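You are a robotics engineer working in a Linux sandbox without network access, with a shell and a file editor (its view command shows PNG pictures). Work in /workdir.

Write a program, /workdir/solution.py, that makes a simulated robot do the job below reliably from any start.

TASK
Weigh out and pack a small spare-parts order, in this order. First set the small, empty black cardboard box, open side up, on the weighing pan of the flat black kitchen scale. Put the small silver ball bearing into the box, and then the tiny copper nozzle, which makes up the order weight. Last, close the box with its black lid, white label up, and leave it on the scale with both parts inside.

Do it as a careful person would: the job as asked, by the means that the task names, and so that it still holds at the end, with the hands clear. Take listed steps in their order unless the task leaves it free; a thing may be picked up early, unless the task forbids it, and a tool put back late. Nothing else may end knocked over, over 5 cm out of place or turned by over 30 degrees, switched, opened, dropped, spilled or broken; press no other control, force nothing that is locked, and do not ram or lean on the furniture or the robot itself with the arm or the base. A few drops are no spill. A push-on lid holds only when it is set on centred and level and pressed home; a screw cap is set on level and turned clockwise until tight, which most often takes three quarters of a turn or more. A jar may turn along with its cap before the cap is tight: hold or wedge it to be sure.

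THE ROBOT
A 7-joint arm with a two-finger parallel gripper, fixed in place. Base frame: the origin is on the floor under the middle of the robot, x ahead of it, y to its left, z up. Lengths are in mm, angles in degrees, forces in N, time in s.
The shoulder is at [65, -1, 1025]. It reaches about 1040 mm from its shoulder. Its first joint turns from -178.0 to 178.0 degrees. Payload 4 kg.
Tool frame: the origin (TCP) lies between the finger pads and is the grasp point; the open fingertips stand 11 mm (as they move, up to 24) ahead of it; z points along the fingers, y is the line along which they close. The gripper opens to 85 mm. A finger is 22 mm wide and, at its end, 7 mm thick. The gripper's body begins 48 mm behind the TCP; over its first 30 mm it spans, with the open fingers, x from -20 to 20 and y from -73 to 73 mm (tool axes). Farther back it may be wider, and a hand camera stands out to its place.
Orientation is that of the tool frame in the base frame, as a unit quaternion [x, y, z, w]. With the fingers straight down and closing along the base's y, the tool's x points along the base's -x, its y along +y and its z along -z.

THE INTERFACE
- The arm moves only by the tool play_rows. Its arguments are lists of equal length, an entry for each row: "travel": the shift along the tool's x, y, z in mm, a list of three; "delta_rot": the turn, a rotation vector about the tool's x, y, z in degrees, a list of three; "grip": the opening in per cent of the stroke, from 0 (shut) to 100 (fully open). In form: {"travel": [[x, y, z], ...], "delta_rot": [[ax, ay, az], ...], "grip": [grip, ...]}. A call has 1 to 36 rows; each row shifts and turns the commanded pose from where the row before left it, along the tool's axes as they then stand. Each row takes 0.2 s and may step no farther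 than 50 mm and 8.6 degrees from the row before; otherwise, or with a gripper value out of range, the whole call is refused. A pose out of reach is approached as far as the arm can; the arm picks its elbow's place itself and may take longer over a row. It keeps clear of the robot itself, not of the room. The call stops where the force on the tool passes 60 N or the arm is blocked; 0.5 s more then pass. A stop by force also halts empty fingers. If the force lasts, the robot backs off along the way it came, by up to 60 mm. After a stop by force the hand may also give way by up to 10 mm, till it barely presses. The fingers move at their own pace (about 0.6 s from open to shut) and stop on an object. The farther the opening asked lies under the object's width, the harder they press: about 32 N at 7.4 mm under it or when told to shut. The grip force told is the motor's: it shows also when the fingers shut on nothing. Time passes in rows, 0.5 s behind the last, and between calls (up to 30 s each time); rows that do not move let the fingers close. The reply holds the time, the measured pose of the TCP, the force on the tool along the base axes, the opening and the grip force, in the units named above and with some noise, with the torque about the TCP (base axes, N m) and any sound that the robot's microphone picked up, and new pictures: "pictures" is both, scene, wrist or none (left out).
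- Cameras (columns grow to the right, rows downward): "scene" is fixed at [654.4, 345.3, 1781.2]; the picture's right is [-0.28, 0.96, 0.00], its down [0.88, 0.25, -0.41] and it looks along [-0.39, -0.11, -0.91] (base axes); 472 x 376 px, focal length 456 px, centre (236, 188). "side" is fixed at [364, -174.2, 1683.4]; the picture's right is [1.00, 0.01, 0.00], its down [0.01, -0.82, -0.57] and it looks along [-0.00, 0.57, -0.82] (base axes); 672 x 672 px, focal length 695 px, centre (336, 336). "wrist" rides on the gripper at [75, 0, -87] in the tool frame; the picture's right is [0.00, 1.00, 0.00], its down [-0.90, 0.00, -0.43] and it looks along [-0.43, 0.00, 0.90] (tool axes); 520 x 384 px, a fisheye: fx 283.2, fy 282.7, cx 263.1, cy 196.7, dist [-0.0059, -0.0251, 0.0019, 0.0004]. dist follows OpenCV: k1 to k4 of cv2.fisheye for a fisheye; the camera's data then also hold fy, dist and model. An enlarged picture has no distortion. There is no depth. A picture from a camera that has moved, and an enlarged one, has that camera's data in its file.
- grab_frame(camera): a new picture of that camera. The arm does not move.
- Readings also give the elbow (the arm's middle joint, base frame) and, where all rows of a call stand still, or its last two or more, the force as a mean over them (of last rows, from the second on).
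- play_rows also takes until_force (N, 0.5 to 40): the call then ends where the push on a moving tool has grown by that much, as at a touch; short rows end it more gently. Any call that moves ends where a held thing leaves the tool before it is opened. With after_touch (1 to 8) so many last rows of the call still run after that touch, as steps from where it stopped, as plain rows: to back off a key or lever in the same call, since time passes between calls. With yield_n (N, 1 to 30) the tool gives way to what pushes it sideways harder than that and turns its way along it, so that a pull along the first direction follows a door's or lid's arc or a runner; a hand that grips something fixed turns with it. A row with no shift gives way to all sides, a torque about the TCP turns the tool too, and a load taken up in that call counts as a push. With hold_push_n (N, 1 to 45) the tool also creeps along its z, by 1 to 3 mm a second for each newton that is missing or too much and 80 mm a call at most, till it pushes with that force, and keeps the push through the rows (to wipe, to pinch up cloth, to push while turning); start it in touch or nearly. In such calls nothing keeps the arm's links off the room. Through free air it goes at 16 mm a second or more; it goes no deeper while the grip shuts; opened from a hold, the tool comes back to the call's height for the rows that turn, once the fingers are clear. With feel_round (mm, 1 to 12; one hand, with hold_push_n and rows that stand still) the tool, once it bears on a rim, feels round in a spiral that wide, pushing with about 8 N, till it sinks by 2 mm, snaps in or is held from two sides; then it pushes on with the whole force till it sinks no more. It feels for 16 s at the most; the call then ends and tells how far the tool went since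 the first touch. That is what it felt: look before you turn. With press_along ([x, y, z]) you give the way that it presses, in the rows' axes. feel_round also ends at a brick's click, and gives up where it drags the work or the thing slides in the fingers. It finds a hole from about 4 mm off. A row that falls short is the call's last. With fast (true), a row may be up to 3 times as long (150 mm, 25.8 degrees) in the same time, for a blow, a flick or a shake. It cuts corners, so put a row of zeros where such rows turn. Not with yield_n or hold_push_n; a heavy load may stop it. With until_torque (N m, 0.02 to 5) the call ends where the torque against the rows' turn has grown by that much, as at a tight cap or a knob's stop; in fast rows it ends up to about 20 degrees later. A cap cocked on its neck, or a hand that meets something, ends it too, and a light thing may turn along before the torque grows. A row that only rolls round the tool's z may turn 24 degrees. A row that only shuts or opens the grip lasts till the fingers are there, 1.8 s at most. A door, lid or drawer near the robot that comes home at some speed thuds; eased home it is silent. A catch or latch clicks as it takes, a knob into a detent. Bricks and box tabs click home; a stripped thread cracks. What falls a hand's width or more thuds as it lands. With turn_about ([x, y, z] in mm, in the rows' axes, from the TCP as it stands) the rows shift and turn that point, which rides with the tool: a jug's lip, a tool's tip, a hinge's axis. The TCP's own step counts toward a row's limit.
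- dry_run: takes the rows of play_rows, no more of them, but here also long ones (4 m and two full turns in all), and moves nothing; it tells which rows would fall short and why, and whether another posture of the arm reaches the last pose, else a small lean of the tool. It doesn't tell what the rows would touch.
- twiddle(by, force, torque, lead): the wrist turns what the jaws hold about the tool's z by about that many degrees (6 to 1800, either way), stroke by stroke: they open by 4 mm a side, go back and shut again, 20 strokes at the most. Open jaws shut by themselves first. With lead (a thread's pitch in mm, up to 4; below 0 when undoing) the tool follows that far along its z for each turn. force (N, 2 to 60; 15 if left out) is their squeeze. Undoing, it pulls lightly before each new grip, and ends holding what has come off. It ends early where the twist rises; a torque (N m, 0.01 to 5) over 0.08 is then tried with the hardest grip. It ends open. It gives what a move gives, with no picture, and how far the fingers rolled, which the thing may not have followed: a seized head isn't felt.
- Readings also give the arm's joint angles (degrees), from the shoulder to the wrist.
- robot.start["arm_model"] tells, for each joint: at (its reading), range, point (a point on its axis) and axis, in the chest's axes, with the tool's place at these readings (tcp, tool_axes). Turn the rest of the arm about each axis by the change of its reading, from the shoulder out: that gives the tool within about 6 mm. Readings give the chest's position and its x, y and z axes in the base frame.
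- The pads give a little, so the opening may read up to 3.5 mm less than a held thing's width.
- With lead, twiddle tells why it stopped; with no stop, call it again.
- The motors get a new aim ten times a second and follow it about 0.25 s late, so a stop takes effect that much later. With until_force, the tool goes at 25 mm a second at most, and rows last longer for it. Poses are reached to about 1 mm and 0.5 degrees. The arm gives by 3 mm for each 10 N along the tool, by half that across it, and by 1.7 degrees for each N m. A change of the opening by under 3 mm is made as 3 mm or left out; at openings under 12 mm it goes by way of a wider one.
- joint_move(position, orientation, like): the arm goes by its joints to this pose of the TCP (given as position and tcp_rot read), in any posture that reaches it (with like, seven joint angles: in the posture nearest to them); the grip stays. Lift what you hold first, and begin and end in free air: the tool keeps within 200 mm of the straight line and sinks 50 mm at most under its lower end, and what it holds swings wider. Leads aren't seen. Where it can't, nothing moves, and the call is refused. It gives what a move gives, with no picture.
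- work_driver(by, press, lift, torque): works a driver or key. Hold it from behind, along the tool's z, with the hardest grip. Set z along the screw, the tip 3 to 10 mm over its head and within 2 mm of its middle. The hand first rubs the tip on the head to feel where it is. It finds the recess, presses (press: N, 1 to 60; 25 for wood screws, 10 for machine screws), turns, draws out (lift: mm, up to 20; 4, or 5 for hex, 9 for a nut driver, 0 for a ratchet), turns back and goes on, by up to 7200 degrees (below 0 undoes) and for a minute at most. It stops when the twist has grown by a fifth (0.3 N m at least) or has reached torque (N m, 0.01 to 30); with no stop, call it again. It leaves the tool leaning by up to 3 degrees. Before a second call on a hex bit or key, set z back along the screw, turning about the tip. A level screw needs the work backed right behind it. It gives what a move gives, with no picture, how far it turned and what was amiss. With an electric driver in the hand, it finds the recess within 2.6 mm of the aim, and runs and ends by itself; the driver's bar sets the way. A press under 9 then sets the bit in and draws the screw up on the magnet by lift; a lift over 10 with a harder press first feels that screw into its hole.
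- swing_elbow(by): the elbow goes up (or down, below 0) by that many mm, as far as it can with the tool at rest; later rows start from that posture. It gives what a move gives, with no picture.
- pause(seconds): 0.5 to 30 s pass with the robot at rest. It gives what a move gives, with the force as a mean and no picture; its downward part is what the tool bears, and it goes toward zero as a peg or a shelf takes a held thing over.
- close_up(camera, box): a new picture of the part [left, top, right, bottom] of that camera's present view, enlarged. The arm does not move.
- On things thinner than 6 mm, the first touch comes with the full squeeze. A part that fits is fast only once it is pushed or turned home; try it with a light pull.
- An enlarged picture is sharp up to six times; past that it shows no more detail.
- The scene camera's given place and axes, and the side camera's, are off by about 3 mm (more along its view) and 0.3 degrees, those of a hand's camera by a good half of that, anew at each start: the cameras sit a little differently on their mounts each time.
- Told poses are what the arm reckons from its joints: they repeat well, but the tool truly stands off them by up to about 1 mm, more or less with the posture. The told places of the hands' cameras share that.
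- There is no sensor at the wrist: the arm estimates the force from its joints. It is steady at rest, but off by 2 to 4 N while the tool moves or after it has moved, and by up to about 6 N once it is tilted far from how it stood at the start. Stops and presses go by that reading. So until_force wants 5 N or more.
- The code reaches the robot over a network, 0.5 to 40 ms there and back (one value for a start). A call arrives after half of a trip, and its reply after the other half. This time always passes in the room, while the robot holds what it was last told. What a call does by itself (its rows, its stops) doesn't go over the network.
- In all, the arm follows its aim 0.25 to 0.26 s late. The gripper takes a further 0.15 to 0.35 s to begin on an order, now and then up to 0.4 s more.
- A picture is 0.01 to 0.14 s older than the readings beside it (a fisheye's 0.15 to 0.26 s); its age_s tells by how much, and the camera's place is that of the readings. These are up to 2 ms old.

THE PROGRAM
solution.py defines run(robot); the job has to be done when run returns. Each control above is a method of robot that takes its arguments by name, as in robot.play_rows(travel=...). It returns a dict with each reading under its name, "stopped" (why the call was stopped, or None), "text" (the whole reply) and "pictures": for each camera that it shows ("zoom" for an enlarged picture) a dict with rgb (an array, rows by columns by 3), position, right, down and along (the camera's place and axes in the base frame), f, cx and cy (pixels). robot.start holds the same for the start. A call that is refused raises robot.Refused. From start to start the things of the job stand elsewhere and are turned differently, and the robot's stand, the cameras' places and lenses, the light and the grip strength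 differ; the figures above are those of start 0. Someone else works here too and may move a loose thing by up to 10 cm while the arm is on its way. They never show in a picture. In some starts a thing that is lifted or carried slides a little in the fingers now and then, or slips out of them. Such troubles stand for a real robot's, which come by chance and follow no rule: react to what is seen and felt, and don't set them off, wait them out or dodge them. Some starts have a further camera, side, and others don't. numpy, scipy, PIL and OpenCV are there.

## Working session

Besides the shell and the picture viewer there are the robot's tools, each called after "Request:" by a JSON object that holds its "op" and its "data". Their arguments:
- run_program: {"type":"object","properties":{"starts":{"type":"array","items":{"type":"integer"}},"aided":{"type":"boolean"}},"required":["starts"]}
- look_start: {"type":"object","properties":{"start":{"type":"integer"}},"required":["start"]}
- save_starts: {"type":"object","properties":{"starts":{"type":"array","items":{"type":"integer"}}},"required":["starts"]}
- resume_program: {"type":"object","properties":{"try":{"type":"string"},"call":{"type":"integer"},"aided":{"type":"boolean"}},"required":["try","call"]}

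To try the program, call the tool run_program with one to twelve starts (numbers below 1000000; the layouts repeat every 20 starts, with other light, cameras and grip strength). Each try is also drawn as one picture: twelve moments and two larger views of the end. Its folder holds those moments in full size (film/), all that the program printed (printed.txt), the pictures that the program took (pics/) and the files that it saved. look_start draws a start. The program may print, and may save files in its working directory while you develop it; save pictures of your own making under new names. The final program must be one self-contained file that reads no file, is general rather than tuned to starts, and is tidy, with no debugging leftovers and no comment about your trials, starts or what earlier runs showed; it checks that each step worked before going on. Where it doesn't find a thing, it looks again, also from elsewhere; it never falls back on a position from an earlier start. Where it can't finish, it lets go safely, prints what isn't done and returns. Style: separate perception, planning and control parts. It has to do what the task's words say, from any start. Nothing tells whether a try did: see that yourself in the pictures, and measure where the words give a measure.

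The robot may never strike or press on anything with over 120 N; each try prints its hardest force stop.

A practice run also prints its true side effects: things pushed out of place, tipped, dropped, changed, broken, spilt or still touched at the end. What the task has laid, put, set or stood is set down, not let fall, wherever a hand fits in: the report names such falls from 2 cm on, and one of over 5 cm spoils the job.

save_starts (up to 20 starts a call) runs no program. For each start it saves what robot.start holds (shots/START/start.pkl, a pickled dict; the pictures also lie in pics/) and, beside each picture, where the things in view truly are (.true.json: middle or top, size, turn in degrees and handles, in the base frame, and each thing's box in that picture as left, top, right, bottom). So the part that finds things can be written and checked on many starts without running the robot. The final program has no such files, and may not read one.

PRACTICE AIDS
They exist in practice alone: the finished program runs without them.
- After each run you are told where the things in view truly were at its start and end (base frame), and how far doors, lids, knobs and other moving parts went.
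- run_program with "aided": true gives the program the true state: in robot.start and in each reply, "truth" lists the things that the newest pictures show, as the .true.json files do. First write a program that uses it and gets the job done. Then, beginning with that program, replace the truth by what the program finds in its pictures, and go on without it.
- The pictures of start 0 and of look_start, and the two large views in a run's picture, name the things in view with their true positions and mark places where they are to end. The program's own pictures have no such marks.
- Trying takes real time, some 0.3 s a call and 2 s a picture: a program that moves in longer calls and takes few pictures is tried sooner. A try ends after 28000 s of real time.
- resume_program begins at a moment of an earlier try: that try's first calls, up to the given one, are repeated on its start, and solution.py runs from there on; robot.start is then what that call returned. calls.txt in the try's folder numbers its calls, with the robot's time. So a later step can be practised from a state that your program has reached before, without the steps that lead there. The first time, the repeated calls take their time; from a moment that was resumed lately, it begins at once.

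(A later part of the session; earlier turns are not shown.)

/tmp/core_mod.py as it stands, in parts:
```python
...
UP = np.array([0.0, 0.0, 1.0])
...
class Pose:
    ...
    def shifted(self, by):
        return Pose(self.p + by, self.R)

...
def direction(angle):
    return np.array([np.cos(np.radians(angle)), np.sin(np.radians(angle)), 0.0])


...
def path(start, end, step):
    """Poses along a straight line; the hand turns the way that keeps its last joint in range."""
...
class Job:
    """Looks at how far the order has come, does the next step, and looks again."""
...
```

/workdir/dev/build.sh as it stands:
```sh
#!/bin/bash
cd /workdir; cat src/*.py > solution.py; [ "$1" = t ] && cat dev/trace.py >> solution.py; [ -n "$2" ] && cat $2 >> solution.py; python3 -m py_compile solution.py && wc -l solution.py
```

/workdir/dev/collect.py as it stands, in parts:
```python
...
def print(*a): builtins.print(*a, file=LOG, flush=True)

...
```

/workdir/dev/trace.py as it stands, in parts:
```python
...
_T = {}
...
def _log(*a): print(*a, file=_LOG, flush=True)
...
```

Request:
{"op": "run_program", "data": {"starts": [130,310,306,213,309,312,315,317,319,217,218,304], "aided": true}}

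```text
start 130: the program ran to its end; ended at 154 s after 123 calls; force stops 0; side effects: none; picture: runs/030_start130/film.png
truly, at the start (base frame, mm): nozzle box middle [424.0, 234.0, 887.0], turned 158.0 degrees; kitchen scale pan top [409.0, 508.0, 898.0], turned -45.0 degrees; ball bearing middle [574.0, 137.0, 883.0], turned 143.0 degrees; copper nozzle middle [578.0, 279.0, 886.0], turned -49.0 degrees; nozzle box lid middle [346.0, 332.0, 886.0], turned 144.0 degrees; kitchen scale tare button middle [374.0, 395.0, 899.0], slid to -0.0 (shut 0.0, open 2.0); kitchen scale middle [396.0, 495.0, 889.0], turned -45.0 degrees
truly, at the end (base frame, mm): nozzle box middle [407.0, 514.0, 905.0], turned -136.0 degrees; kitchen scale pan top [409.0, 508.0, 898.0], turned -45.0 degrees; ball bearing middle [409.0, 507.0, 903.0], turned -97.0 degrees; copper nozzle middle [416.0, 524.0, 906.0], turned -18.0 degrees; nozzle box lid middle [407.0, 513.0, 908.0], turned -136.0 degrees; kitchen scale middle [396.0, 495.0, 889.0], turned -45.0 degrees; kitchen scale tare button middle [374.0, 395.0, 899.0], slid to -0.0 (shut 0.0, open 2.0); frame corner screw middle [317.0, 702.0, 902.0], turned to 0.0 degrees (shut 0.0, open 1440.0); frame corner middle [354.0, 708.0, 889.0], turned -45.0 degrees; steel parts dish middle [686.0, 495.0, 901.0], turned -45.0 degrees; orange test cube middle [664.0, 644.0, 890.0], turned 5.0 degrees; white test cube middle [705.0, 621.0, 890.0], turned -20.0 degrees; blue test cube middle [724.0, 580.0, 890.0], turned -45.0 degrees; glass wash jar middle [226.0, 820.0, 925.0], turned -45.0 degrees; filament dryer dial middle [476.0, 873.0, 923.0], turned to 0.0 degrees (shut 0.0, open 180.0); spares case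 latch middle [768.0, 301.0, 965.0], slid to 0.0 (shut 0.0, open 26.0)
truly, parts that move: kitchen scale tare button slides from 0 (shut) to 2 (open) mm: -0 at the start, -0 to -0 on the way, -0 at the end; spares case latch slides from 0 (shut) to 26 (open) mm: 0 at the start, 0 to 0 on the way, 0 at the end; spares case lid turns from 0 (shut) to 96 (open) degrees: -0 at the start, -0 to -0 on the way, -0 at the end; frame corner screw turns from 0 (shut) to 1440 (open) degrees: 0 at the start, 0 to 0 on the way, 0 at the end; filament dryer dial turns from 0 (shut) to 180 (open) degrees: 0 at the start, 0 to 0 on the way, 0 at the end
Done: the box stands closed on the scale with the bearing and the nozzle in it.

start 310: the program ran to its end; ended at 183 s after 149 calls; force stops 0; side effects: none; picture: runs/030_start310/film.png
truly, at the start (base frame, mm): nozzle box middle [424.0, 234.0, 887.0], turned 158.0 degrees; kitchen scale pan top [409.0, 508.0, 898.0], turned -45.0 degrees; ball bearing middle [574.0, 137.0, 883.0], turned 143.0 degrees; copper nozzle middle [578.0, 279.0, 886.0], turned -49.0 degrees; nozzle box lid middle [346.0, 332.0, 886.0], turned 144.0 degrees; kitchen scale tare button middle [374.0, 395.0, 899.0], slid to -0.0 (shut 0.0, open 2.0)
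truly, at the end (base frame, mm): nozzle box middle [409.0, 512.0, 905.0], turned -136.0 degrees; kitchen scale pan top [409.0, 508.0, 898.0], turned -45.0 degrees; ball bearing middle [411.0, 508.0, 903.0], turned -97.0 degrees; copper nozzle middle [417.0, 523.0, 906.0], turned -36.0 degrees; nozzle box lid middle [409.0, 513.0, 908.0], turned -136.0 degrees; kitchen scale middle [396.0, 495.0, 889.0], turned -45.0 degrees; kitchen scale tare button middle [374.0, 395.0, 899.0], slid to -0.0 (shut 0.0, open 2.0); frame corner screw middle [317.0, 702.0, 902.0], turned to 0.0 degrees (shut 0.0, open 1440.0); frame corner middle [354.0, 708.0, 889.0], turned -45.0 degrees; steel parts dish middle [686.0, 495.0, 901.0], turned -45.0 degrees; orange test cube middle [664.0, 644.0, 890.0], turned 5.0 degrees; white test cube middle [705.0, 621.0, 890.0], turned -20.0 degrees; blue test cube middle [724.0, 580.0, 890.0], turned -45.0 degrees; glass wash jar middle [226.0, 820.0, 925.0], turned -45.0 degrees; filament dryer dial middle [476.0, 873.0, 923.0], turned to 0.0 degrees (shut 0.0, open 180.0); spares case latch middle [768.0, 301.0, 965.0], slid to 0.0 (shut 0.0, open 26.0)
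truly, parts that move: kitchen scale tare button slides from 0 (shut) to 2 (open) mm: -0 at the start, -0 to -0 on the way, -0 at the end; spares case latch slides from 0 (shut) to 26 (open) mm: 0 at the start, 0 to 0 on the way, 0 at the end; spares case lid turns from 0 (shut) to 96 (open) degrees: -0 at the start, -0 to -0 on the way, -0 at the end; frame corner screw turns from 0 (shut) to 1440 (open) degrees: 0 at the start, 0 to 0 on the way, 0 at the end; filament dryer dial turns from 0 (shut) to 180 (open) degrees: 0 at the start, 0 to 0 on the way, 0 at the end
Trying again: the thing slipped out of the fingers.
Done: the box stands closed on the scale with the bearing and the nozzle in it.

start 306: the program ran to its end; ended at 162 s after 130 calls; force stops 0; side effects: none; picture: runs/030_start306/film.png
truly, at the start (base frame, mm): nozzle box middle [554.0, 210.0, 887.0], turned 22.0 degrees; kitchen scale pan top [409.0, 508.0, 898.0], turned -45.0 degrees; ball bearing middle [761.0, 121.0, 883.0], turned 15.0 degrees; copper nozzle middle [636.0, 207.0, 886.0], turned 133.0 degrees; nozzle box lid middle [433.0, 359.0, 886.0], turned 41.0 degrees; kitchen scale tare button middle [374.0, 395.0, 899.0], slid to -0.0 (shut 0.0, open 2.0)
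truly, at the end (base frame, mm): nozzle box middle [408.0, 510.0, 905.0], turned 45.0 degrees; kitchen scale pan top [409.0, 508.0, 898.0], turned -45.0 degrees; ball bearing middle [410.0, 504.0, 903.0], turned 135.0 degrees; copper nozzle middle [414.0, 520.0, 906.0], turned 166.0 degrees; nozzle box lid middle [408.0, 510.0, 908.0], turned 45.0 degrees; kitchen scale middle [396.0, 495.0, 889.0], turned -45.0 degrees; kitchen scale tare button middle [374.0, 395.0, 899.0], slid to -0.0 (shut 0.0, open 2.0); frame corner screw middle [317.0, 702.0, 902.0], turned to 0.0 degrees (shut 0.0, open 1440.0); frame corner middle [354.0, 708.0, 889.0], turned -45.0 degrees; steel parts dish middle [686.0, 495.0, 901.0], turned -45.0 degrees; orange test cube middle [664.0, 644.0, 890.0], turned 5.0 degrees; white test cube middle [705.0, 621.0, 890.0], turned -20.0 degrees; blue test cube middle [724.0, 580.0, 890.0], turned -45.0 degrees; glass wash jar middle [226.0, 820.0, 925.0], turned -45.0 degrees; spares case latch middle [768.0, 301.0, 965.0], slid to 0.0 (shut 0.0, open 26.0); filament dryer dial middle [476.0, 873.0, 923.0], turned to 0.0 degrees (shut 0.0, open 180.0)
truly, parts that move: kitchen scale tare button slides from 0 (shut) to 2 (open) mm: -0 at the start, -0 to -0 on the way, -0 at the end; spares case latch slides from 0 (shut) to 26 (open) mm: 0 at the start, 0 to 0 on the way, 0 at the end; spares case lid turns from 0 (shut) to 96 (open) degrees: -0 at the start, -0 to -0 on the way, -0 at the end; frame corner screw turns from 0 (shut) to 1440 (open) degrees: 0 at the start, 0 to 0 on the way, 0 at the end; filament dryer dial turns from 0 (shut) to 180 (open) degrees: 0 at the start, 0 to 0 on the way, 0 at the end; printer door turns from 0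 (shut) to 100 (open) degrees: 57.1 at the start, 57.1 to 57.1 on the way, 57.1 at the end; printer menu dial turns from 0 (shut) to 240 (open) degrees: 0 at the start, 0 to 0 on the way, 0 at the end
Done: the box stands closed on the scale with the bearing and the nozzle in it.

start 213: the program ran to its end; ended at 212 s after 178 calls; force stops 0; side effects: none; picture: runs/030_start213/film.png
truly, at the start (base frame, mm): nozzle box middle [579.0, 362.0, 887.0], turned -46.0 degrees; kitchen scale pan top [479.0, 508.0, 898.0], turned -45.0 degrees; ball bearing middle [687.0, 289.0, 883.0], turned -55.0 degrees; copper nozzle middle [489.0, 350.0, 886.0], turned -72.0 degrees; nozzle box lid middle [698.0, 195.0, 886.0], turned 123.0 degrees; kitchen scale tare button middle [445.0, 395.0, 899.0], slid to -0.0 (shut 0.0, open 2.0); kitchen scale middle [466.0, 495.0, 889.0], turned -45.0 degrees
truly, at the end (base frame, mm): nozzle box middle [480.0, 515.0, 905.0], turned 45.0 degrees; kitchen scale pan top [479.0, 508.0, 898.0], turned -45.0 degrees; ball bearing middle [482.0, 509.0, 903.0], turned 18.0 degrees; copper nozzle middle [487.0, 523.0, 906.0], turned -77.0 degrees; nozzle box lid middle [480.0, 514.0, 908.0], turned -135.0 degrees; kitchen scale middle [466.0, 495.0, 889.0], turned -45.0 degrees; kitchen scale tare button middle [445.0, 395.0, 899.0], slid to -0.0 (shut 0.0, open 2.0); frame corner screw middle [387.0, 702.0, 902.0], turned to 0.0 degrees (shut 0.0, open 1440.0); frame corner middle [425.0, 708.0, 889.0], turned -45.0 degrees; steel parts dish middle [756.0, 495.0, 901.0], turned -45.0 degrees; orange test cube middle [735.0, 644.0, 890.0], turned 5.0 degrees; white test cube middle [776.0, 621.0,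 890.0], turned -20.0 degrees; blue test cube middle [795.0, 580.0, 890.0], turned -45.0 degrees; glass wash jar middle [297.0, 820.0, 925.0], turned -45.0 degrees; filament dryer dial middle [547.0, 873.0, 923.0], turned to 0.0 degrees (shut 0.0, open 180.0); spares case latch middle [839.0, 301.0, 965.0], slid to 0.0 (shut 0.0, open 26.0)
truly, parts that move: kitchen scale tare button slides from 0 (shut) to 2 (open) mm: -0 at the start, -0 to -0 on the way, -0 at the end; spares case latch slides from 0 (shut) to 26 (open) mm: 0 at the start, 0 to 0 on the way, 0 at the end; spares case lid turns from 0 (shut) to 96 (open) degrees: -0 at the start, -0 to -0 on the way, -0 at the end; frame corner screw turns from 0 (shut) to 1440 (open) degrees: 0 at the start, 0 to 0 on the way, 0 at the end; filament dryer dial turns from 0 (shut) to 180 (open) degrees: 0 at the start, 0 to 0 on the way, 0 at the end
Trying again: the lid had to be slid clear first.
Trying again: the thing slipped out of the fingers.
Done: the box stands closed on the scale with the bearing and the nozzle in it.

start 309: the program ran to its end; ended at 189 s after 152 calls; force stops 0; side effects: none; picture: runs/030_start309/film.png
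truly, at the start (base frame, mm): nozzle box middle [579.0, 364.0, 887.0], turned -157.0 degrees; kitchen scale pan top [444.0, 473.0, 898.0], turned -45.0 degrees; ball bearing middle [702.0, 59.0, 883.0], turned -5.0 degrees; copper nozzle middle [430.0, 269.0, 886.0], turned -13.0 degrees; nozzle box lid middle [631.0, 82.0, 886.0], turned -124.0 degrees; kitchen scale tare button middle [409.0, 360.0, 899.0], slid to -0.0 (shut 0.0, open 2.0)
truly, at the end (base frame, mm): nozzle box middle [443.0, 479.0, 905.0], turned -135.0 degrees; kitchen scale pan top [444.0, 473.0, 898.0], turned -45.0 degrees; ball bearing middle [444.0, 473.0, 903.0], turned 127.0 degrees; copper nozzle middle [453.0, 490.0, 906.0], turned -16.0 degrees; nozzle box lid middle [443.0, 478.0, 908.0], turned 45.0 degrees; kitchen scale middle [431.0, 460.0, 889.0], turned -45.0 degrees; kitchen scale tare button middle [409.0, 360.0, 899.0], slid to -0.0 (shut 0.0, open 2.0); frame corner screw middle [352.0, 666.0, 902.0], turned to 0.0 degrees (shut 0.0, open 1440.0); frame corner middle [390.0, 673.0, 889.0], turned -45.0 degrees; steel parts dish middle [721.0, 460.0, 901.0], turned -45.0 degrees; orange test cube middle [700.0, 608.0, 890.0], turned 5.0 degrees; white test cube middle [741.0, 586.0, 890.0], turned -20.0 degrees; blue test cube middle [759.0, 545.0, 890.0], turned -45.0 degrees; glass wash jar middle [261.0, 785.0, 925.0], turned -45.0 degrees; filament dryer dial middle [512.0, 837.0, 923.0], turned to 0.0 degrees (shut 0.0, open 180.0); spares case latch middle [803.0, 266.0, 965.0], slid to 0.0 (shut 0.0, open 26.0)
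truly, parts that move: kitchen scale tare button slides from 0 (shut) to 2 (open) mm: -0 at the start, -0 to -0 on the way, -0 at the end; spares case latch slides from 0 (shut) to 26 (open) mm: 0 at the start, 0 to 0 on the way, 0 at the end; spares case lid turns from 0 (shut) to 96 (open) degrees: -0 at the start, -0 to -0 on the way, -0 at the end; frame corner screw turns from 0 (shut) to 1440 (open) degrees: 0 at the start, 0 to 0 on the way, 0 at the end; filament dryer dial turns from 0 (shut) to 180 (open) degrees: 0 at the start, 0 to 0 on the way, 0 at the end
Trying again: the thing slipped out of the fingers.
Done: the box stands closed on the scale with the bearing and the nozzle in it.

start 312: the program ran to its end; ended at 183 s after 138 calls; force stops 0; side effects: none; picture: runs/030_start312/film.png
truly, at the start (base frame, mm): nozzle box middle [365.0, 367.0, 887.0], turned -94.0 degrees; kitchen scale pan top [444.0, 543.0, 898.0], turned -45.0 degrees; ball bearing middle [751.0, 255.0, 883.0], turned 48.0 degrees; copper nozzle middle [542.0, 156.0, 886.0], turned 94.0 degrees; nozzle box lid middle [532.0, 224.0, 886.0], turned 47.0 degrees; kitchen scale tare button middle [409.0, 431.0, 899.0], slid to -0.0 (shut 0.0, open 2.0); kitchen scale middle [431.0, 531.0, 889.0], turned -45.0 degrees
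truly, at the end (base frame, mm): nozzle box middle [444.0, 551.0, 905.0], turned -135.0 degrees; kitchen scale pan top [444.0, 543.0, 898.0], turned -45.0 degrees; ball bearing middle [439.0, 552.0, 903.0], turned 167.0 degrees; copper nozzle middle [455.0, 559.0, 906.0], turned 103.0 degrees; nozzle box lid middle [444.0, 552.0, 908.0], turned -135.0 degrees; kitchen scale middle [431.0, 531.0, 889.0], turned -45.0 degrees; kitchen scale tare button middle [409.0, 431.0, 899.0], slid to -0.0 (shut 0.0, open 2.0); frame corner screw middle [352.0, 737.0, 902.0], turned to 0.0 degrees (shut 0.0, open 1440.0); frame corner middle [389.0, 744.0, 889.0], turned -45.0 degrees; steel parts dish middle [721.0, 531.0, 901.0], turned -45.0 degrees; orange test cube middle [700.0, 679.0, 890.0], turned 5.0 degrees; white test cube middle [741.0, 656.0, 890.0], turned -20.0 degrees; blue test cube middle [759.0, 615.0, 890.0], turned -45.0 degrees; glass wash jar middle [261.0, 856.0, 925.0], turned -45.0 degrees; filament dryer dial middle [512.0, 908.0, 923.0], turned to 0.0 degrees (shut 0.0, open 180.0); spares case latch middle [803.0, 337.0, 965.0], slid to 0.0 (shut 0.0, open 26.0)
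truly, parts that move: kitchen scale tare button slides from 0 (shut) to 2 (open) mm: -0 at the start, -0 to -0 on the way, -0 at the end; spares case latch slides from 0 (shut) to 26 (open) mm: 0 at the start, 0 to 0 on the way, 0 at the end; spares case lid turns from 0 (shut) to 96 (open) degrees: -0 at the start, -0 to -0 on the way, -0 at the end; frame corner screw turns from 0 (shut) to 1440 (open) degrees: 0 at the start, 0 to 0 on the way, 0 at the end; filament dryer dial turns from 0 (shut) to 180 (open) degrees: 0 at the start, 0 to 0 on the way, 0 at the end
Trying again: the box has moved.
Done: the box stands closed on the scale with the bearing and the nozzle in it.

start 315: the program ran to its end; ended at 187 s after 152 calls; force stops 0; side effects: none; picture: runs/030_start315/film.png
truly, at the start (base frame, mm): nozzle box middle [441.0, 320.0, 887.0], turned -54.0 degrees; kitchen scale pan top [409.0, 508.0, 898.0], turned -45.0 degrees; ball bearing middle [568.0, 437.0, 883.0], turned 65.0 degrees; copper nozzle middle [576.0, 298.0, 886.0], turned -69.0 degrees; nozzle box lid middle [558.0, 241.0, 886.0], turned 68.0 degrees; kitchen scale tare button middle [374.0, 395.0, 899.0], slid to -0.0 (shut 0.0, open 2.0); kitchen scale middle [396.0, 495.0, 889.0], turned -45.0 degrees
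truly, at the end (base frame, mm): nozzle box middle [405.0, 512.0, 905.0], turned -135.0 degrees; kitchen scale pan top [409.0, 508.0, 898.0], turned -45.0 degrees; ball bearing middle [407.0, 507.0, 903.0], turned 140.0 degrees; copper nozzle middle [414.0, 522.0, 906.0], turned -58.0 degrees; nozzle box lid middle [406.0, 512.0, 908.0], turned -135.0 degrees; kitchen scale middle [396.0, 495.0, 889.0], turned -45.0 degrees; kitchen scale tare button middle [374.0, 395.0, 899.0], slid to -0.0 (shut 0.0, open 2.0); frame corner screw middle [317.0, 702.0, 902.0], turned to 0.0 degrees (shut 0.0, open 1440.0); frame corner middle [354.0, 708.0, 889.0], turned -45.0 degrees; steel parts dish middle [686.0, 495.0, 901.0], turned -45.0 degrees; orange test cube middle [664.0, 644.0, 890.0], turned 5.0 degrees; white test cube middle [705.0, 621.0, 890.0], turned -20.0 degrees; blue test cube middle [724.0, 580.0, 890.0], turned -45.0 degrees; glass wash jar middle [226.0, 820.0, 925.0], turned -45.0 degrees; filament dryer dial middle [476.0, 873.0, 923.0], turned to 0.0 degrees (shut 0.0, open 180.0); spares case latch middle [768.0, 301.0, 965.0], slid to 0.0 (shut 0.0, open 26.0)
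truly, parts that move: kitchen scale tare button slides from 0 (shut) to 2 (open) mm: -0 at the start, -0 to -0 on the way, -0 at the end; spares case latch slides from 0 (shut) to 26 (open) mm: 0 at the start, 0 to 0 on the way, 0 at the end; spares case lid turns from 0 (shut) to 96 (open) degrees: -0 at the start, -0 to -0 on the way, -0 at the end; frame corner screw turns from 0 (shut) to 1440 (open) degrees: 0 at the start, 0 to 0 on the way, 0 at the end; filament dryer dial turns from 0 (shut) to 180 (open) degrees: 0 at the start, 0 to 0 on the way, 0 at the end
Trying again: the thing slipped out of the fingers.
Done: the box stands closed on the scale with the bearing and the nozzle in it.

start 317: the program ran to its end; ended at 181 s after 142 calls; force stops 0; side effects: none; picture: runs/030_start317/film.png
truly, at the start (base frame, mm): nozzle box middle [533.0, 393.0, 887.0], turned -21.0 degrees; kitchen scale pan top [444.0, 543.0, 898.0], turned -45.0 degrees; ball bearing middle [467.0, 375.0, 883.0], turned 96.0 degrees; copper nozzle middle [623.0, 227.0, 886.0], turned -137.0 degrees; nozzle box lid middle [598.0, 180.0, 886.0], turned 40.0 degrees; kitchen scale tare button middle [409.0, 431.0, 899.0], slid to -0.0 (shut 0.0, open 2.0); kitchen scale middle [431.0, 530.0, 889.0], turned -45.0 degrees
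truly, at the end (base frame, mm): nozzle box middle [442.0, 549.0, 905.0], turned 44.0 degrees; kitchen scale pan top [444.0, 543.0, 898.0], turned -45.0 degrees; ball bearing middle [444.0, 543.0, 903.0], turned 169.0 degrees; copper nozzle middle [449.0, 560.0, 906.0], turned -135.0 degrees; nozzle box lid middle [443.0, 549.0, 908.0], turned -136.0 degrees; kitchen scale middle [431.0, 530.0, 889.0], turned -45.0 degrees; kitchen scale tare button middle [409.0, 431.0, 899.0], slid to -0.0 (shut 0.0, open 2.0); frame corner screw middle [352.0, 737.0, 902.0], turned to 0.0 degrees (shut 0.0, open 1440.0); frame corner middle [390.0, 743.0, 889.0], turned -45.0 degrees; steel parts dish middle [721.0, 530.0, 901.0], turned -45.0 degrees; orange test cube middle [700.0, 679.0, 890.0], turned 5.0 degrees; white test cube middle [741.0, 656.0, 890.0], turned -20.0 degrees; blue test cube middle [759.0, 615.0, 890.0], turned -45.0 degrees; glass wash jar middle [262.0, 856.0, 925.0], turned -45.0 degrees; filament dryer dial middle [512.0, 908.0, 923.0], turned to 0.0 degrees (shut 0.0, open 180.0); spares case latch middle [803.0, 336.0, 965.0], slid to 0.0 (shut 0.0, open 26.0)
truly, parts that move: kitchen scale tare button slides from 0 (shut) to 2 (open) mm: -0 at the start, -0 to -0 on the way, -0 at the end; spares case latch slides from 0 (shut) to 26 (open) mm: 0 at the start, 0 to 0 on the way, 0 at the end; spares case lid turns from 0 (shut) to 96 (open) degrees: -0 at the start, -0 to -0 on the way, -0 at the end; frame corner screw turns from 0 (shut) to 1440 (open) degrees: 0 at the start, 0 to 0 on the way, 0 at the end; filament dryer dial turns from 0 (shut) to 180 (open) degrees: 0 at the start, 0 to 0 on the way, 0 at the end
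Trying again: the bearing has moved.
Done: the box stands closed on the scale with the bearing and the nozzle in it.

start 319: the program ran to its end; ended at 163 s after 124 calls; force stops 0; side effects: none; picture: runs/030_start319/film.png
truly, at the start (base frame, mm): nozzle box middle [599.0, 322.0, 887.0], turned 25.0 degrees; kitchen scale pan top [444.0, 472.0, 898.0], turned -45.0 degrees; ball bearing middle [661.0, 111.0, 883.0], turned 81.0 degrees; copper nozzle middle [577.0, 122.0, 886.0], turned -52.0 degrees; nozzle box lid middle [445.0, 189.0, 886.0], turned -38.0 degrees
truly, at the end (base frame, mm): nozzle box middle [442.0, 477.0, 905.0], turned 45.0 degrees; kitchen scale pan top [444.0, 472.0, 898.0], turned -45.0 degrees; ball bearing middle [444.0, 471.0, 903.0], turned -160.0 degrees; copper nozzle middle [451.0, 489.0, 906.0], turned -16.0 degrees; nozzle box lid middle [441.0, 477.0, 908.0], turned 45.0 degrees; kitchen scale middle [431.0, 460.0, 889.0], turned -45.0 degrees; kitchen scale tare button middle [409.0, 360.0, 899.0], slid to -0.0 (shut 0.0, open 2.0); frame corner screw middle [352.0, 666.0, 902.0], turned to 0.0 degrees (shut 0.0, open 1440.0); frame corner middle [390.0, 673.0, 889.0], turned -45.0 degrees; steel parts dish middle [721.0, 460.0, 901.0], turned -45.0 degrees; orange test cube middle [700.0, 608.0, 890.0], turned 5.0 degrees; white test cube middle [741.0, 585.0, 890.0], turned -20.0 degrees; blue test cube middle [759.0, 544.0, 890.0], turned -45.0 degrees; glass wash jar middle [262.0, 785.0, 925.0], turned -45.0 degrees; filament dryer dial middle [512.0, 837.0, 923.0], turned to 0.0 degrees (shut 0.0, open 180.0); spares case latch middle [803.0, 266.0, 965.0], slid to 0.0 (shut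 0.0, open 26.0)
truly, parts that move: kitchen scale tare button slides from 0 (shut) to 2 (open) mm: -0 at the start, -0 to -0 on the way, -0 at the end; spares case latch slides from 0 (shut) to 26 (open) mm: 0 at the start, 0 to 0 on the way, 0 at the end; spares case lid turns from 0 (shut) to 96 (open) degrees: -0 at the start, -0 to -0 on the way, -0 at the end; frame corner screw turns from 0 (shut) to 1440 (open) degrees: 0 at the start, 0 to 0 on the way, 0 at the end; filament dryer dial turns from 0 (shut) to 180 (open) degrees: 0 at the start, 0 to 0 on the way, 0 at the end; printer door turns from 0 (shut) to 100 (open) degrees: 57.1 at the start, 57.1 to 57.1 on the way, 57.1 at the end
Done: the box stands closed on the scale with the bearing and the nozzle in it.

start 217: the program ran to its end; ended at 164 s after 127 calls; force stops 0; side effects: none; picture: runs/030_start217/film.png
truly, at the start (base frame, mm): nozzle box middle [533.0, 393.0, 887.0], turned -21.0 degrees; kitchen scale pan top [444.0, 543.0, 898.0], turned -45.0 degrees; ball bearing middle [467.0, 376.0, 883.0], turned 96.0 degrees; copper nozzle middle [623.0, 227.0, 886.0], turned -137.0 degrees; nozzle box lid middle [598.0, 180.0, 886.0], turned 40.0 degrees; kitchen scale tare button middle [409.0, 431.0, 899.0], slid to -0.0 (shut 0.0, open 2.0)
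truly, at the end (base frame, mm): nozzle box middle [442.0, 550.0, 905.0], turned 45.0 degrees; kitchen scale pan top [444.0, 543.0, 898.0], turned -45.0 degrees; ball bearing middle [444.0, 545.0, 903.0], turned -176.0 degrees; copper nozzle middle [451.0, 561.0, 906.0], turned -134.0 degrees; nozzle box lid middle [442.0, 550.0, 908.0], turned -135.0 degrees; kitchen scale middle [431.0, 531.0, 889.0], turned -45.0 degrees; kitchen scale tare button middle [409.0, 431.0, 899.0], slid to -0.0 (shut 0.0, open 2.0); frame corner screw middle [352.0, 737.0, 902.0], turned to 0.0 degrees (shut 0.0, open 1440.0); frame corner middle [389.0, 744.0, 889.0], turned -45.0 degrees; steel parts dish middle [721.0, 531.0, 901.0], turned -45.0 degrees; orange test cube middle [700.0, 679.0, 890.0], turned 5.0 degrees; white test cube middle [741.0, 656.0, 890.0], turned -20.0 degrees; blue test cube middle [759.0, 615.0, 890.0], turned -45.0 degrees; glass wash jar middle [261.0, 856.0, 925.0], turned -45.0 degrees; filament dryer dial middle [512.0, 908.0, 923.0], turned to 0.0 degrees (shut 0.0, open 180.0); spares case latch middle [803.0, 337.0, 965.0], slid to 0.0 (shut 0.0, open 26.0)
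truly, parts that move: kitchen scale tare button slides from 0 (shut) to 2 (open) mm: -0 at the start, -0 to -0 on the way, -0 at the end; spares case latch slides from 0 (shut) to 26 (open) mm: 0 at the start, 0 to 0 on the way, 0 at the end; spares case lid turns from 0 (shut) to 96 (open) degrees: -0 at the start, -0 to -0 on the way, -0 at the end; frame corner screw turns from 0 (shut) to 1440 (open) degrees: 0 at the start, 0 to 0 on the way, 0 at the end; filament dryer dial turns from 0 (shut) to 180 (open) degrees: 0 at the start, 0 to 0 on the way, 0 at the end
Done: the box stands closed on the scale with the bearing and the nozzle in it.

start 218: the program ran to its end; ended at 167 s after 128 calls; force stops 0; side effects: none; picture: runs/030_start218/film.png
truly, at the start (base frame, mm): nozzle box middle [569.0, 561.0, 887.0], turned -65.0 degrees; kitchen scale pan top [409.0, 508.0, 898.0], turned -45.0 degrees; ball bearing middle [644.0, 396.0, 883.0], turned 56.0 degrees; copper nozzle middle [595.0, 207.0, 886.0], turned 66.0 degrees; nozzle box lid middle [588.0, 120.0, 886.0], turned -46.0 degrees; kitchen scale tare button middle [374.0, 395.0, 899.0], slid to -0.0 (shut 0.0, open 2.0)
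truly, at the end (base frame, mm): nozzle box middle [408.0, 513.0, 905.0], turned 45.0 degrees; kitchen scale pan top [409.0, 508.0, 898.0], turned -45.0 degrees; ball bearing middle [411.0, 507.0, 903.0], turned 129.0 degrees; copper nozzle middle [416.0, 524.0, 906.0], turned 104.0 degrees; nozzle box lid middle [408.0, 513.0, 908.0], turned 45.0 degrees; kitchen scale middle [396.0, 495.0, 889.0], turned -45.0 degrees; kitchen scale tare button middle [374.0, 395.0, 899.0], slid to -0.0 (shut 0.0, open 2.0); frame corner screw middle [317.0, 702.0, 902.0], turned to 0.0 degrees (shut 0.0, open 1440.0); frame corner middle [354.0, 708.0, 889.0], turned -45.0 degrees; steel parts dish middle [686.0, 495.0, 901.0], turned -45.0 degrees; orange test cube middle [664.0, 644.0, 890.0], turned 5.0 degrees; white test cube middle [705.0, 621.0, 890.0], turned -20.0 degrees; blue test cube middle [724.0, 580.0, 890.0], turned -45.0 degrees; glass wash jar middle [226.0, 820.0, 925.0], turned -45.0 degrees; filament dryer dial middle [476.0, 873.0, 923.0], turned to 0.0 degrees (shut 0.0, open 180.0); spares case latch middle [768.0, 301.0, 965.0], slid to 0.0 (shut 0.0, open 26.0)
truly, parts that move: kitchen scale tare button slides from 0 (shut) to 2 (open) mm: -0 at the start, -0 to -0 on the way, -0 at the end; spares case latch slides from 0 (shut) to 26 (open) mm: 0 at the start, 0 to 0 on the way, 0 at the end; spares case lid turns from 0 (shut) to 96 (open) degrees: -0 at the start, -0 to -0 on the way, -0 at the end; frame corner screw turns from 0 (shut) to 1440 (open) degrees: 0 at the start, 0 to 0 on the way, 0 at the end; filament dryer dial turns from 0 (shut) to 180 (open) degrees: 0 at the start, 0 to 0 on the way, 0 at the end
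Done: the box stands closed on the scale with the bearing and the nozzle in it.

start 304: the program ran to its end; ended at 156 s after 127 calls; force stops 0; side effects: none; picture: runs/030_start304/film.png
truly, at the start (base frame, mm): nozzle box middle [641.0, 82.0, 887.0], turned 173.0 degrees; kitchen scale pan top [444.0, 473.0, 898.0], turned -45.0 degrees; ball bearing middle [525.0, 359.0, 883.0], turned 149.0 degrees; copper nozzle middle [438.0, 284.0, 886.0], turned 18.0 degrees; nozzle box lid middle [620.0, 352.0, 886.0], turned -37.0 degrees; kitchen scale tare button middle [409.0, 360.0, 899.0], slid to -0.0 (shut 0.0, open 2.0)
truly, at the end (base frame, mm): nozzle box middle [444.0, 478.0, 905.0], turned -135.0 degrees; kitchen scale pan top [444.0, 473.0, 898.0], turned -45.0 degrees; ball bearing middle [444.0, 472.0, 903.0], turned -123.0 degrees; copper nozzle middle [454.0, 488.0, 906.0], turned 20.0 degrees; nozzle box lid middle [443.0, 478.0, 908.0], turned 45.0 degrees; kitchen scale middle [431.0, 460.0, 889.0], turned -45.0 degrees; kitchen scale tare button middle [409.0, 360.0, 899.0], slid to -0.0 (shut 0.0, open 2.0); frame corner screw middle [352.0, 666.0, 902.0], turned to 0.0 degrees (shut 0.0, open 1440.0); frame corner middle [390.0, 673.0, 889.0], turned -45.0 degrees; steel parts dish middle [721.0, 460.0, 901.0], turned -45.0 degrees; orange test cube middle [700.0, 608.0, 890.0], turned 5.0 degrees; white test cube middle [741.0, 586.0, 890.0], turned -20.0 degrees; blue test cube middle [759.0, 545.0, 890.0], turned -45.0 degrees; glass wash jar middle [261.0, 785.0, 925.0], turned -45.0 degrees; filament dryer dial middle [512.0, 837.0, 923.0], turned to 0.0 degrees (shut 0.0, open 180.0); spares case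 latch middle [803.0, 266.0, 965.0], slid to 0.0 (shut 0.0, open 26.0)
truly, parts that move: kitchen scale tare button slides from 0 (shut) to 2 (open) mm: -0 at the start, -0 to -0 on the way, -0 at the end; spares case latch slides from 0 (shut) to 26 (open) mm: 0 at the start, 0 to 0 on the way, 0 at the end; spares case lid turns from 0 (shut) to 96 (open) degrees: -0 at the start, -0 to -0 on the way, -0 at the end; frame corner screw turns from 0 (shut) to 1440 (open) degrees: 0 at the start, 0 to 0 on the way, 0 at the end; filament dryer dial turns from 0 (shut) to 180 (open) degrees: 0 at the start, 0 to 0 on the way, 0 at the end
Done: the box stands closed on the scale with the bearing and the nozzle in it.
```

```bash
cd /workdir; grep -H "^STRESS" runs/030*/log.txt | sed 's/runs.030_//; s/.log.txt//' | cut -c1-140; grep -H "slipped" runs/030*/log.txt | sed 's/runs.030_//; s/.log.txt//' | cut -c1-170; for s in 310 213 309 315; do grep -B3 -m1 "^let_go" runs/030_start$s/log.txt | cut -c1-120; echo; done
```

```text
start130:STRESS E ok True (11.6, 58.1, 0.2) [407.0, 514.0, 908.0] 0
start213:STRESS E ok True (8.6, 58.3, -1.1) [480.0, 515.0, 908.0] 0
start217:STRESS E ok True (11.5, 58.1, 0.0) [442.0, 550.0, 908.0] 0
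start218:STRESS E ok True (9.0, 58.4, 0.3) [408.0, 514.0, 908.0] 0
start304:STRESS E ok True (10.5, 58.0, 1.7) [443.0, 478.0, 908.0] 0
start306:STRESS E ok True (8.0, 58.4, -0.8) [407.0, 510.0, 908.0] 0
start309:STRESS E ok True (9.2, 58.0, 0.3) [443.0, 478.0, 908.0] 0
start310:STRESS E ok True (12.0, 58.0, -1.5) [409.0, 513.0, 908.0] 0
start312:STRESS E ok True (7.0, 58.3, -1.3) [444.0, 552.0, 908.0] 0
start315:STRESS E ok True (12.1, 58.0, -0.3) [407.0, 512.0, 908.0] 0
start317:STRESS E ok True (8.7, 58.4, -1.4) [444.0, 549.0, 908.0] 0
start319:STRESS E ok True (11.8, 58.1, 0.1) [442.0, 478.0, 908.0] 0
start213:bring_to_box( plan) RAISED Setback the thing slipped out of the fingers TRUE [481.0, 509.0, 905.0] y45.0 t0 foot898.0
start309:bring_to_box( plan) RAISED Setback the thing slipped out of the fingers TRUE [444.0, 472.0, 905.0] y-135.0 t0 foot898.0
start315:bring_to_box( plan) RAISED Setback the thing slipped out of the fingers TRUE [406.0, 508.0, 905.0] y-135.0 t0 foot898.0
   #34 play_ n11 [427.2 428.8 934.3 y23.1 t0.2] w34.8/0.0 F[0.9, 0.6, -2.8] j3=-20.6 j4=69.1 t52.4 stopped in row 7: the
   #35 play_ n1 [427.8 428.7 934.3 y23.1 t0.1] w45.5/0.2 F[1.7, 1.2, -2.3] j3=-20.5 j4=69.1 t53.3  
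   #36 play_ n4 [427.2 428.1 976.7 y23.1 t0.1] w46.1/0.1 F[1.5, 2.0, -5.7] j3=-20.7 j4=64.6 t54.6  
let_go() -> None 0.0s

   #110 play_ n10 [678.9 229.0 916.7 y32.6 t0.3] w0.0/24.3 F[1.5, -3.2, 5.9] j3=-3.7 j4=41.3 t138.3  
pick( lid ([480.9 509.2 921.3 y44.8 t0.0],[480.9 509.2 921.3 y-135.2 t0.0])) RAISED Setback the lid had to be slid clear
   #111 play_ n4 [677.7 230.2 955.2 y32.7 t0.2] w0.0/25.2 F[-0.6, -1.0, 0.1] j3=-3.7 j4=35.3 t139.6  
let_go() -> None 0.0s

bring_to_box( plan) RAISED Setback the thing slipped out of the fingers TRUE [444.0, 472.0, 905.0] y-135.0 t0 foot898.0
   #113 play_ n1 [515.9 367.2 943.1 y102.3 t0.4] w65.2/0.0 F[0.9, -0.6, -0.1] j3=-21.7 j4=62.5 t143.9  
   #114 play_ n4 [515.6 367.1 985.1 y102.3 t0.4] w65.2/0.0 F[1.0, 0.4, -0.1] j3=-22.0 j4=57.5 t145.3  
let_go() -> None 0.0s

bring_to_box( plan) RAISED Setback the thing slipped out of the fingers TRUE [406.0, 508.0, 905.0] y-135.0 t0 foot898.0
   #116 play_ n1 [504.5 351.6 943.2 y22.6 t0.7] w65.2/0.0 F[0.0, -1.5, -0.5] j3=-6.2 j4=67.5 t143.0  
   #117 play_ n4 [504.8 351.3 985.4 y22.6 t0.7] w65.2/0.1 F[-0.8, -0.1, -1.8] j3=-6.3 j4=62.6 t144.3  
let_go() -> None 0.0s
```

```bash
cd /workdir; cat > dev/t_slip.py <<'E'
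import sys,glob,re,os
for d in sorted(sum((glob.glob(f'/workdir/runs/{p}*') for p in sys.argv[1:]),[])):
    if not os.path.exists(d+'/log.txt'): continue
    L=open(d+'/log.txt').read().split('\n'); held=None; out=[]
    for i,l in enumerate(L):
        a=re.match(r'pick\( (\w+).*-> None',l)
        if a: held=a[1]; n0=i; f=[re.search(r' w(\S+)',x)[1] for x in L[i-2:i] if ' w' in x and '#' in x][-1:]
        if l.startswith('let_go') and held:
            rows=[x for x in L[n0:i] if x.startswith('   #')]
            k=[j for j,x in enumerate(rows) if float(re.search(r' w\S+/(\S+)',x)[1])<4]
            if k and ('stopped' in rows[k[0]] or 'slipped' in ''.join(L[n0:i])): out.append(f"{held}{f}@{k[0]}")
            held=None
    if out: print(os.path.basename(d),*out)
E
python3 dev/t_slip.py 01 02 03; for s in 309 315; do grep -B4 -m1 "RAISED Setback the thing slipped" runs/030_start$s/log.txt | cut -c1-190; done
```

```text
011_start12 bearing['22.1/25.1']@2 bearing['21.6/23.1']@2 lid['43.9/21.8']@1
011_start6 bearing['22.0/19.8']@2
011_start9 bearing['21.9/18.2']@2 lid['44.3/11.8']@1
012_start13 bearing['22.0/23.7']@1
013_start11 box['39.1/16.0']@1 bearing['21.6/26.4']@2
015_start11 bearing['21.6/26.6']@2 lid['43.9/16.5']@0
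016_start16 nozzle['7.5/27.9']@2
017_start123 nozzle['7.0/34.4']@1
017_start129 bearing['21.9/40.2']@2 lid['44.0/20.0']@0
017_start131 lid['44.3/12.0']@3
020_start6 nozzle['8.1/29.3']@1
021_start12 bearing['22.1/38.9']@2 lid['43.9/21.2']@1 lid['43.9/21.3']@0
022_start216 bearing['22.1/21.7']@2
022_start219 nozzle['6.7/28.1']@2
022_start220 bearing['21.6/35.0']@2
022_start223 bearing['22.1/34.1']@0
023_start304 box['39.2/18.8']@2
023_start307 lid['44.5/13.0']@1
023_start309 bearing['22.0/26.0']@2
023_start310 box['39.1/19.7']@2
024_start309 bearing['22.0/25.3']@2
024_start314 bearing['21.6/21.7']@2
024_start315 lid['44.1/18.7']@1
024_start318 lid['44.0/15.0']@1
026_start11 bearing['21.6/26.5']@6
026_start6 bearing['22.0/32.9']@2
027_start315 nozzle['6.7/30.9']@1 lid['44.1/19.0']@1
030_start213 lid['58.3/8.9']@2
030_start309 lid['58.3/8.9']@2
030_start310 box['39.1/19.8']@2
030_start315 lid['58.0/10.4']@2
   #110 play_ n4 [630.1 82.1 943.7 y-34.0 t0.5] w58.3/9.4 F[1.1, 0.4, -0.4] j3=11.1 j4=65.9 t137.6  
plan_detour([630.2  81.7 920.8] [490.  425.2 920.6]  arr(551, 551)) -> [630.1 121.7 920.8] 0.0s
   #111 play_ n3 [629.5 122.5 943.4 y-34.0 t0.5] w58.3/9.4 F[0.4, -0.4, -0.5] j3=11.0 j4=64.0 t138.8  
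   #112 play_ n23 [515.9 366.9 942.9 y102.3 t0.3] w55.3/0.0 F[0.8, 0.6, 0.3] j3=-21.7 j4=62.6 t142.8 stopped in row 18: the held thing left the tool; t 
bring_to_box( plan) RAISED Setback the thing slipped out of the fingers TRUE [444.0, 472.0, 905.0] y-135.0 t0 foot898.0
   #113 play_ n4 [556.9 241.6 942.9 y-22.3 t0.8] w58.0/9.9 F[-0.6, -1.6, -0.4] j3=4.8 j4=71.6 t138.6  
plan_detour([556.5 241.2 920.7] [450.8 460.9 920.5]  arr(551, 551)) -> [524.8 307.1 920.6] 0.0s
   #114 play_ n4 [525.1 308.2 943.0 y-22.3 t0.8] w58.0/10.1 F[0.1, -0.9, 0.1] j3=4.6 j4=70.3 t139.9  
   #115 play_ n21 [504.5 351.6 943.2 y22.6 t0.7] w56.0/0.2 F[-0.1, -1.6, -0.2] j3=-6.2 j4=67.5 t141.7 stopped in row 6: the held thing left the tool; th 
bring_to_box( plan) RAISED Setback the thing slipped out of the fingers TRUE [406.0, 508.0, 905.0] y-135.0 t0 foot898.0
```

```bash
cd /workdir; cat > dev/inject6.py <<'E'


# ---- dev: the first closing is made with a gross error
_rng = np.random.default_rng()
_st = dict(n=0)
_a = _rng.uniform(0, 360)
_err = _rng.uniform(4, 7) * direction(_a) + _rng.choice([0, 0, 4.0]) * UP
_pcB = plan_closing
def plan_closing(box, grip):
    return _pcB(box.shifted(_err if _st["n"] == 0 else 0), grip)
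_pl = Job.press_lid
def _pl2(self):
    try: ok = _pl(self)
    finally: _st["n"] += 1
    t, b = _T["nozzle box lid"], _T["nozzle box"]
    _log("STRESS", _st["n"], _err.round(1), "ok" if t["centre"][2] < 909.5 and t["tilt"] < 2 else "FAIL", ok, t["centre"], t["tilt"], b["centre"], b["tilt"])
    return ok
Job.press_lid = _pl2
E
dev/build.sh t dev/inject6.py
```

```text
1470 solution.py
```

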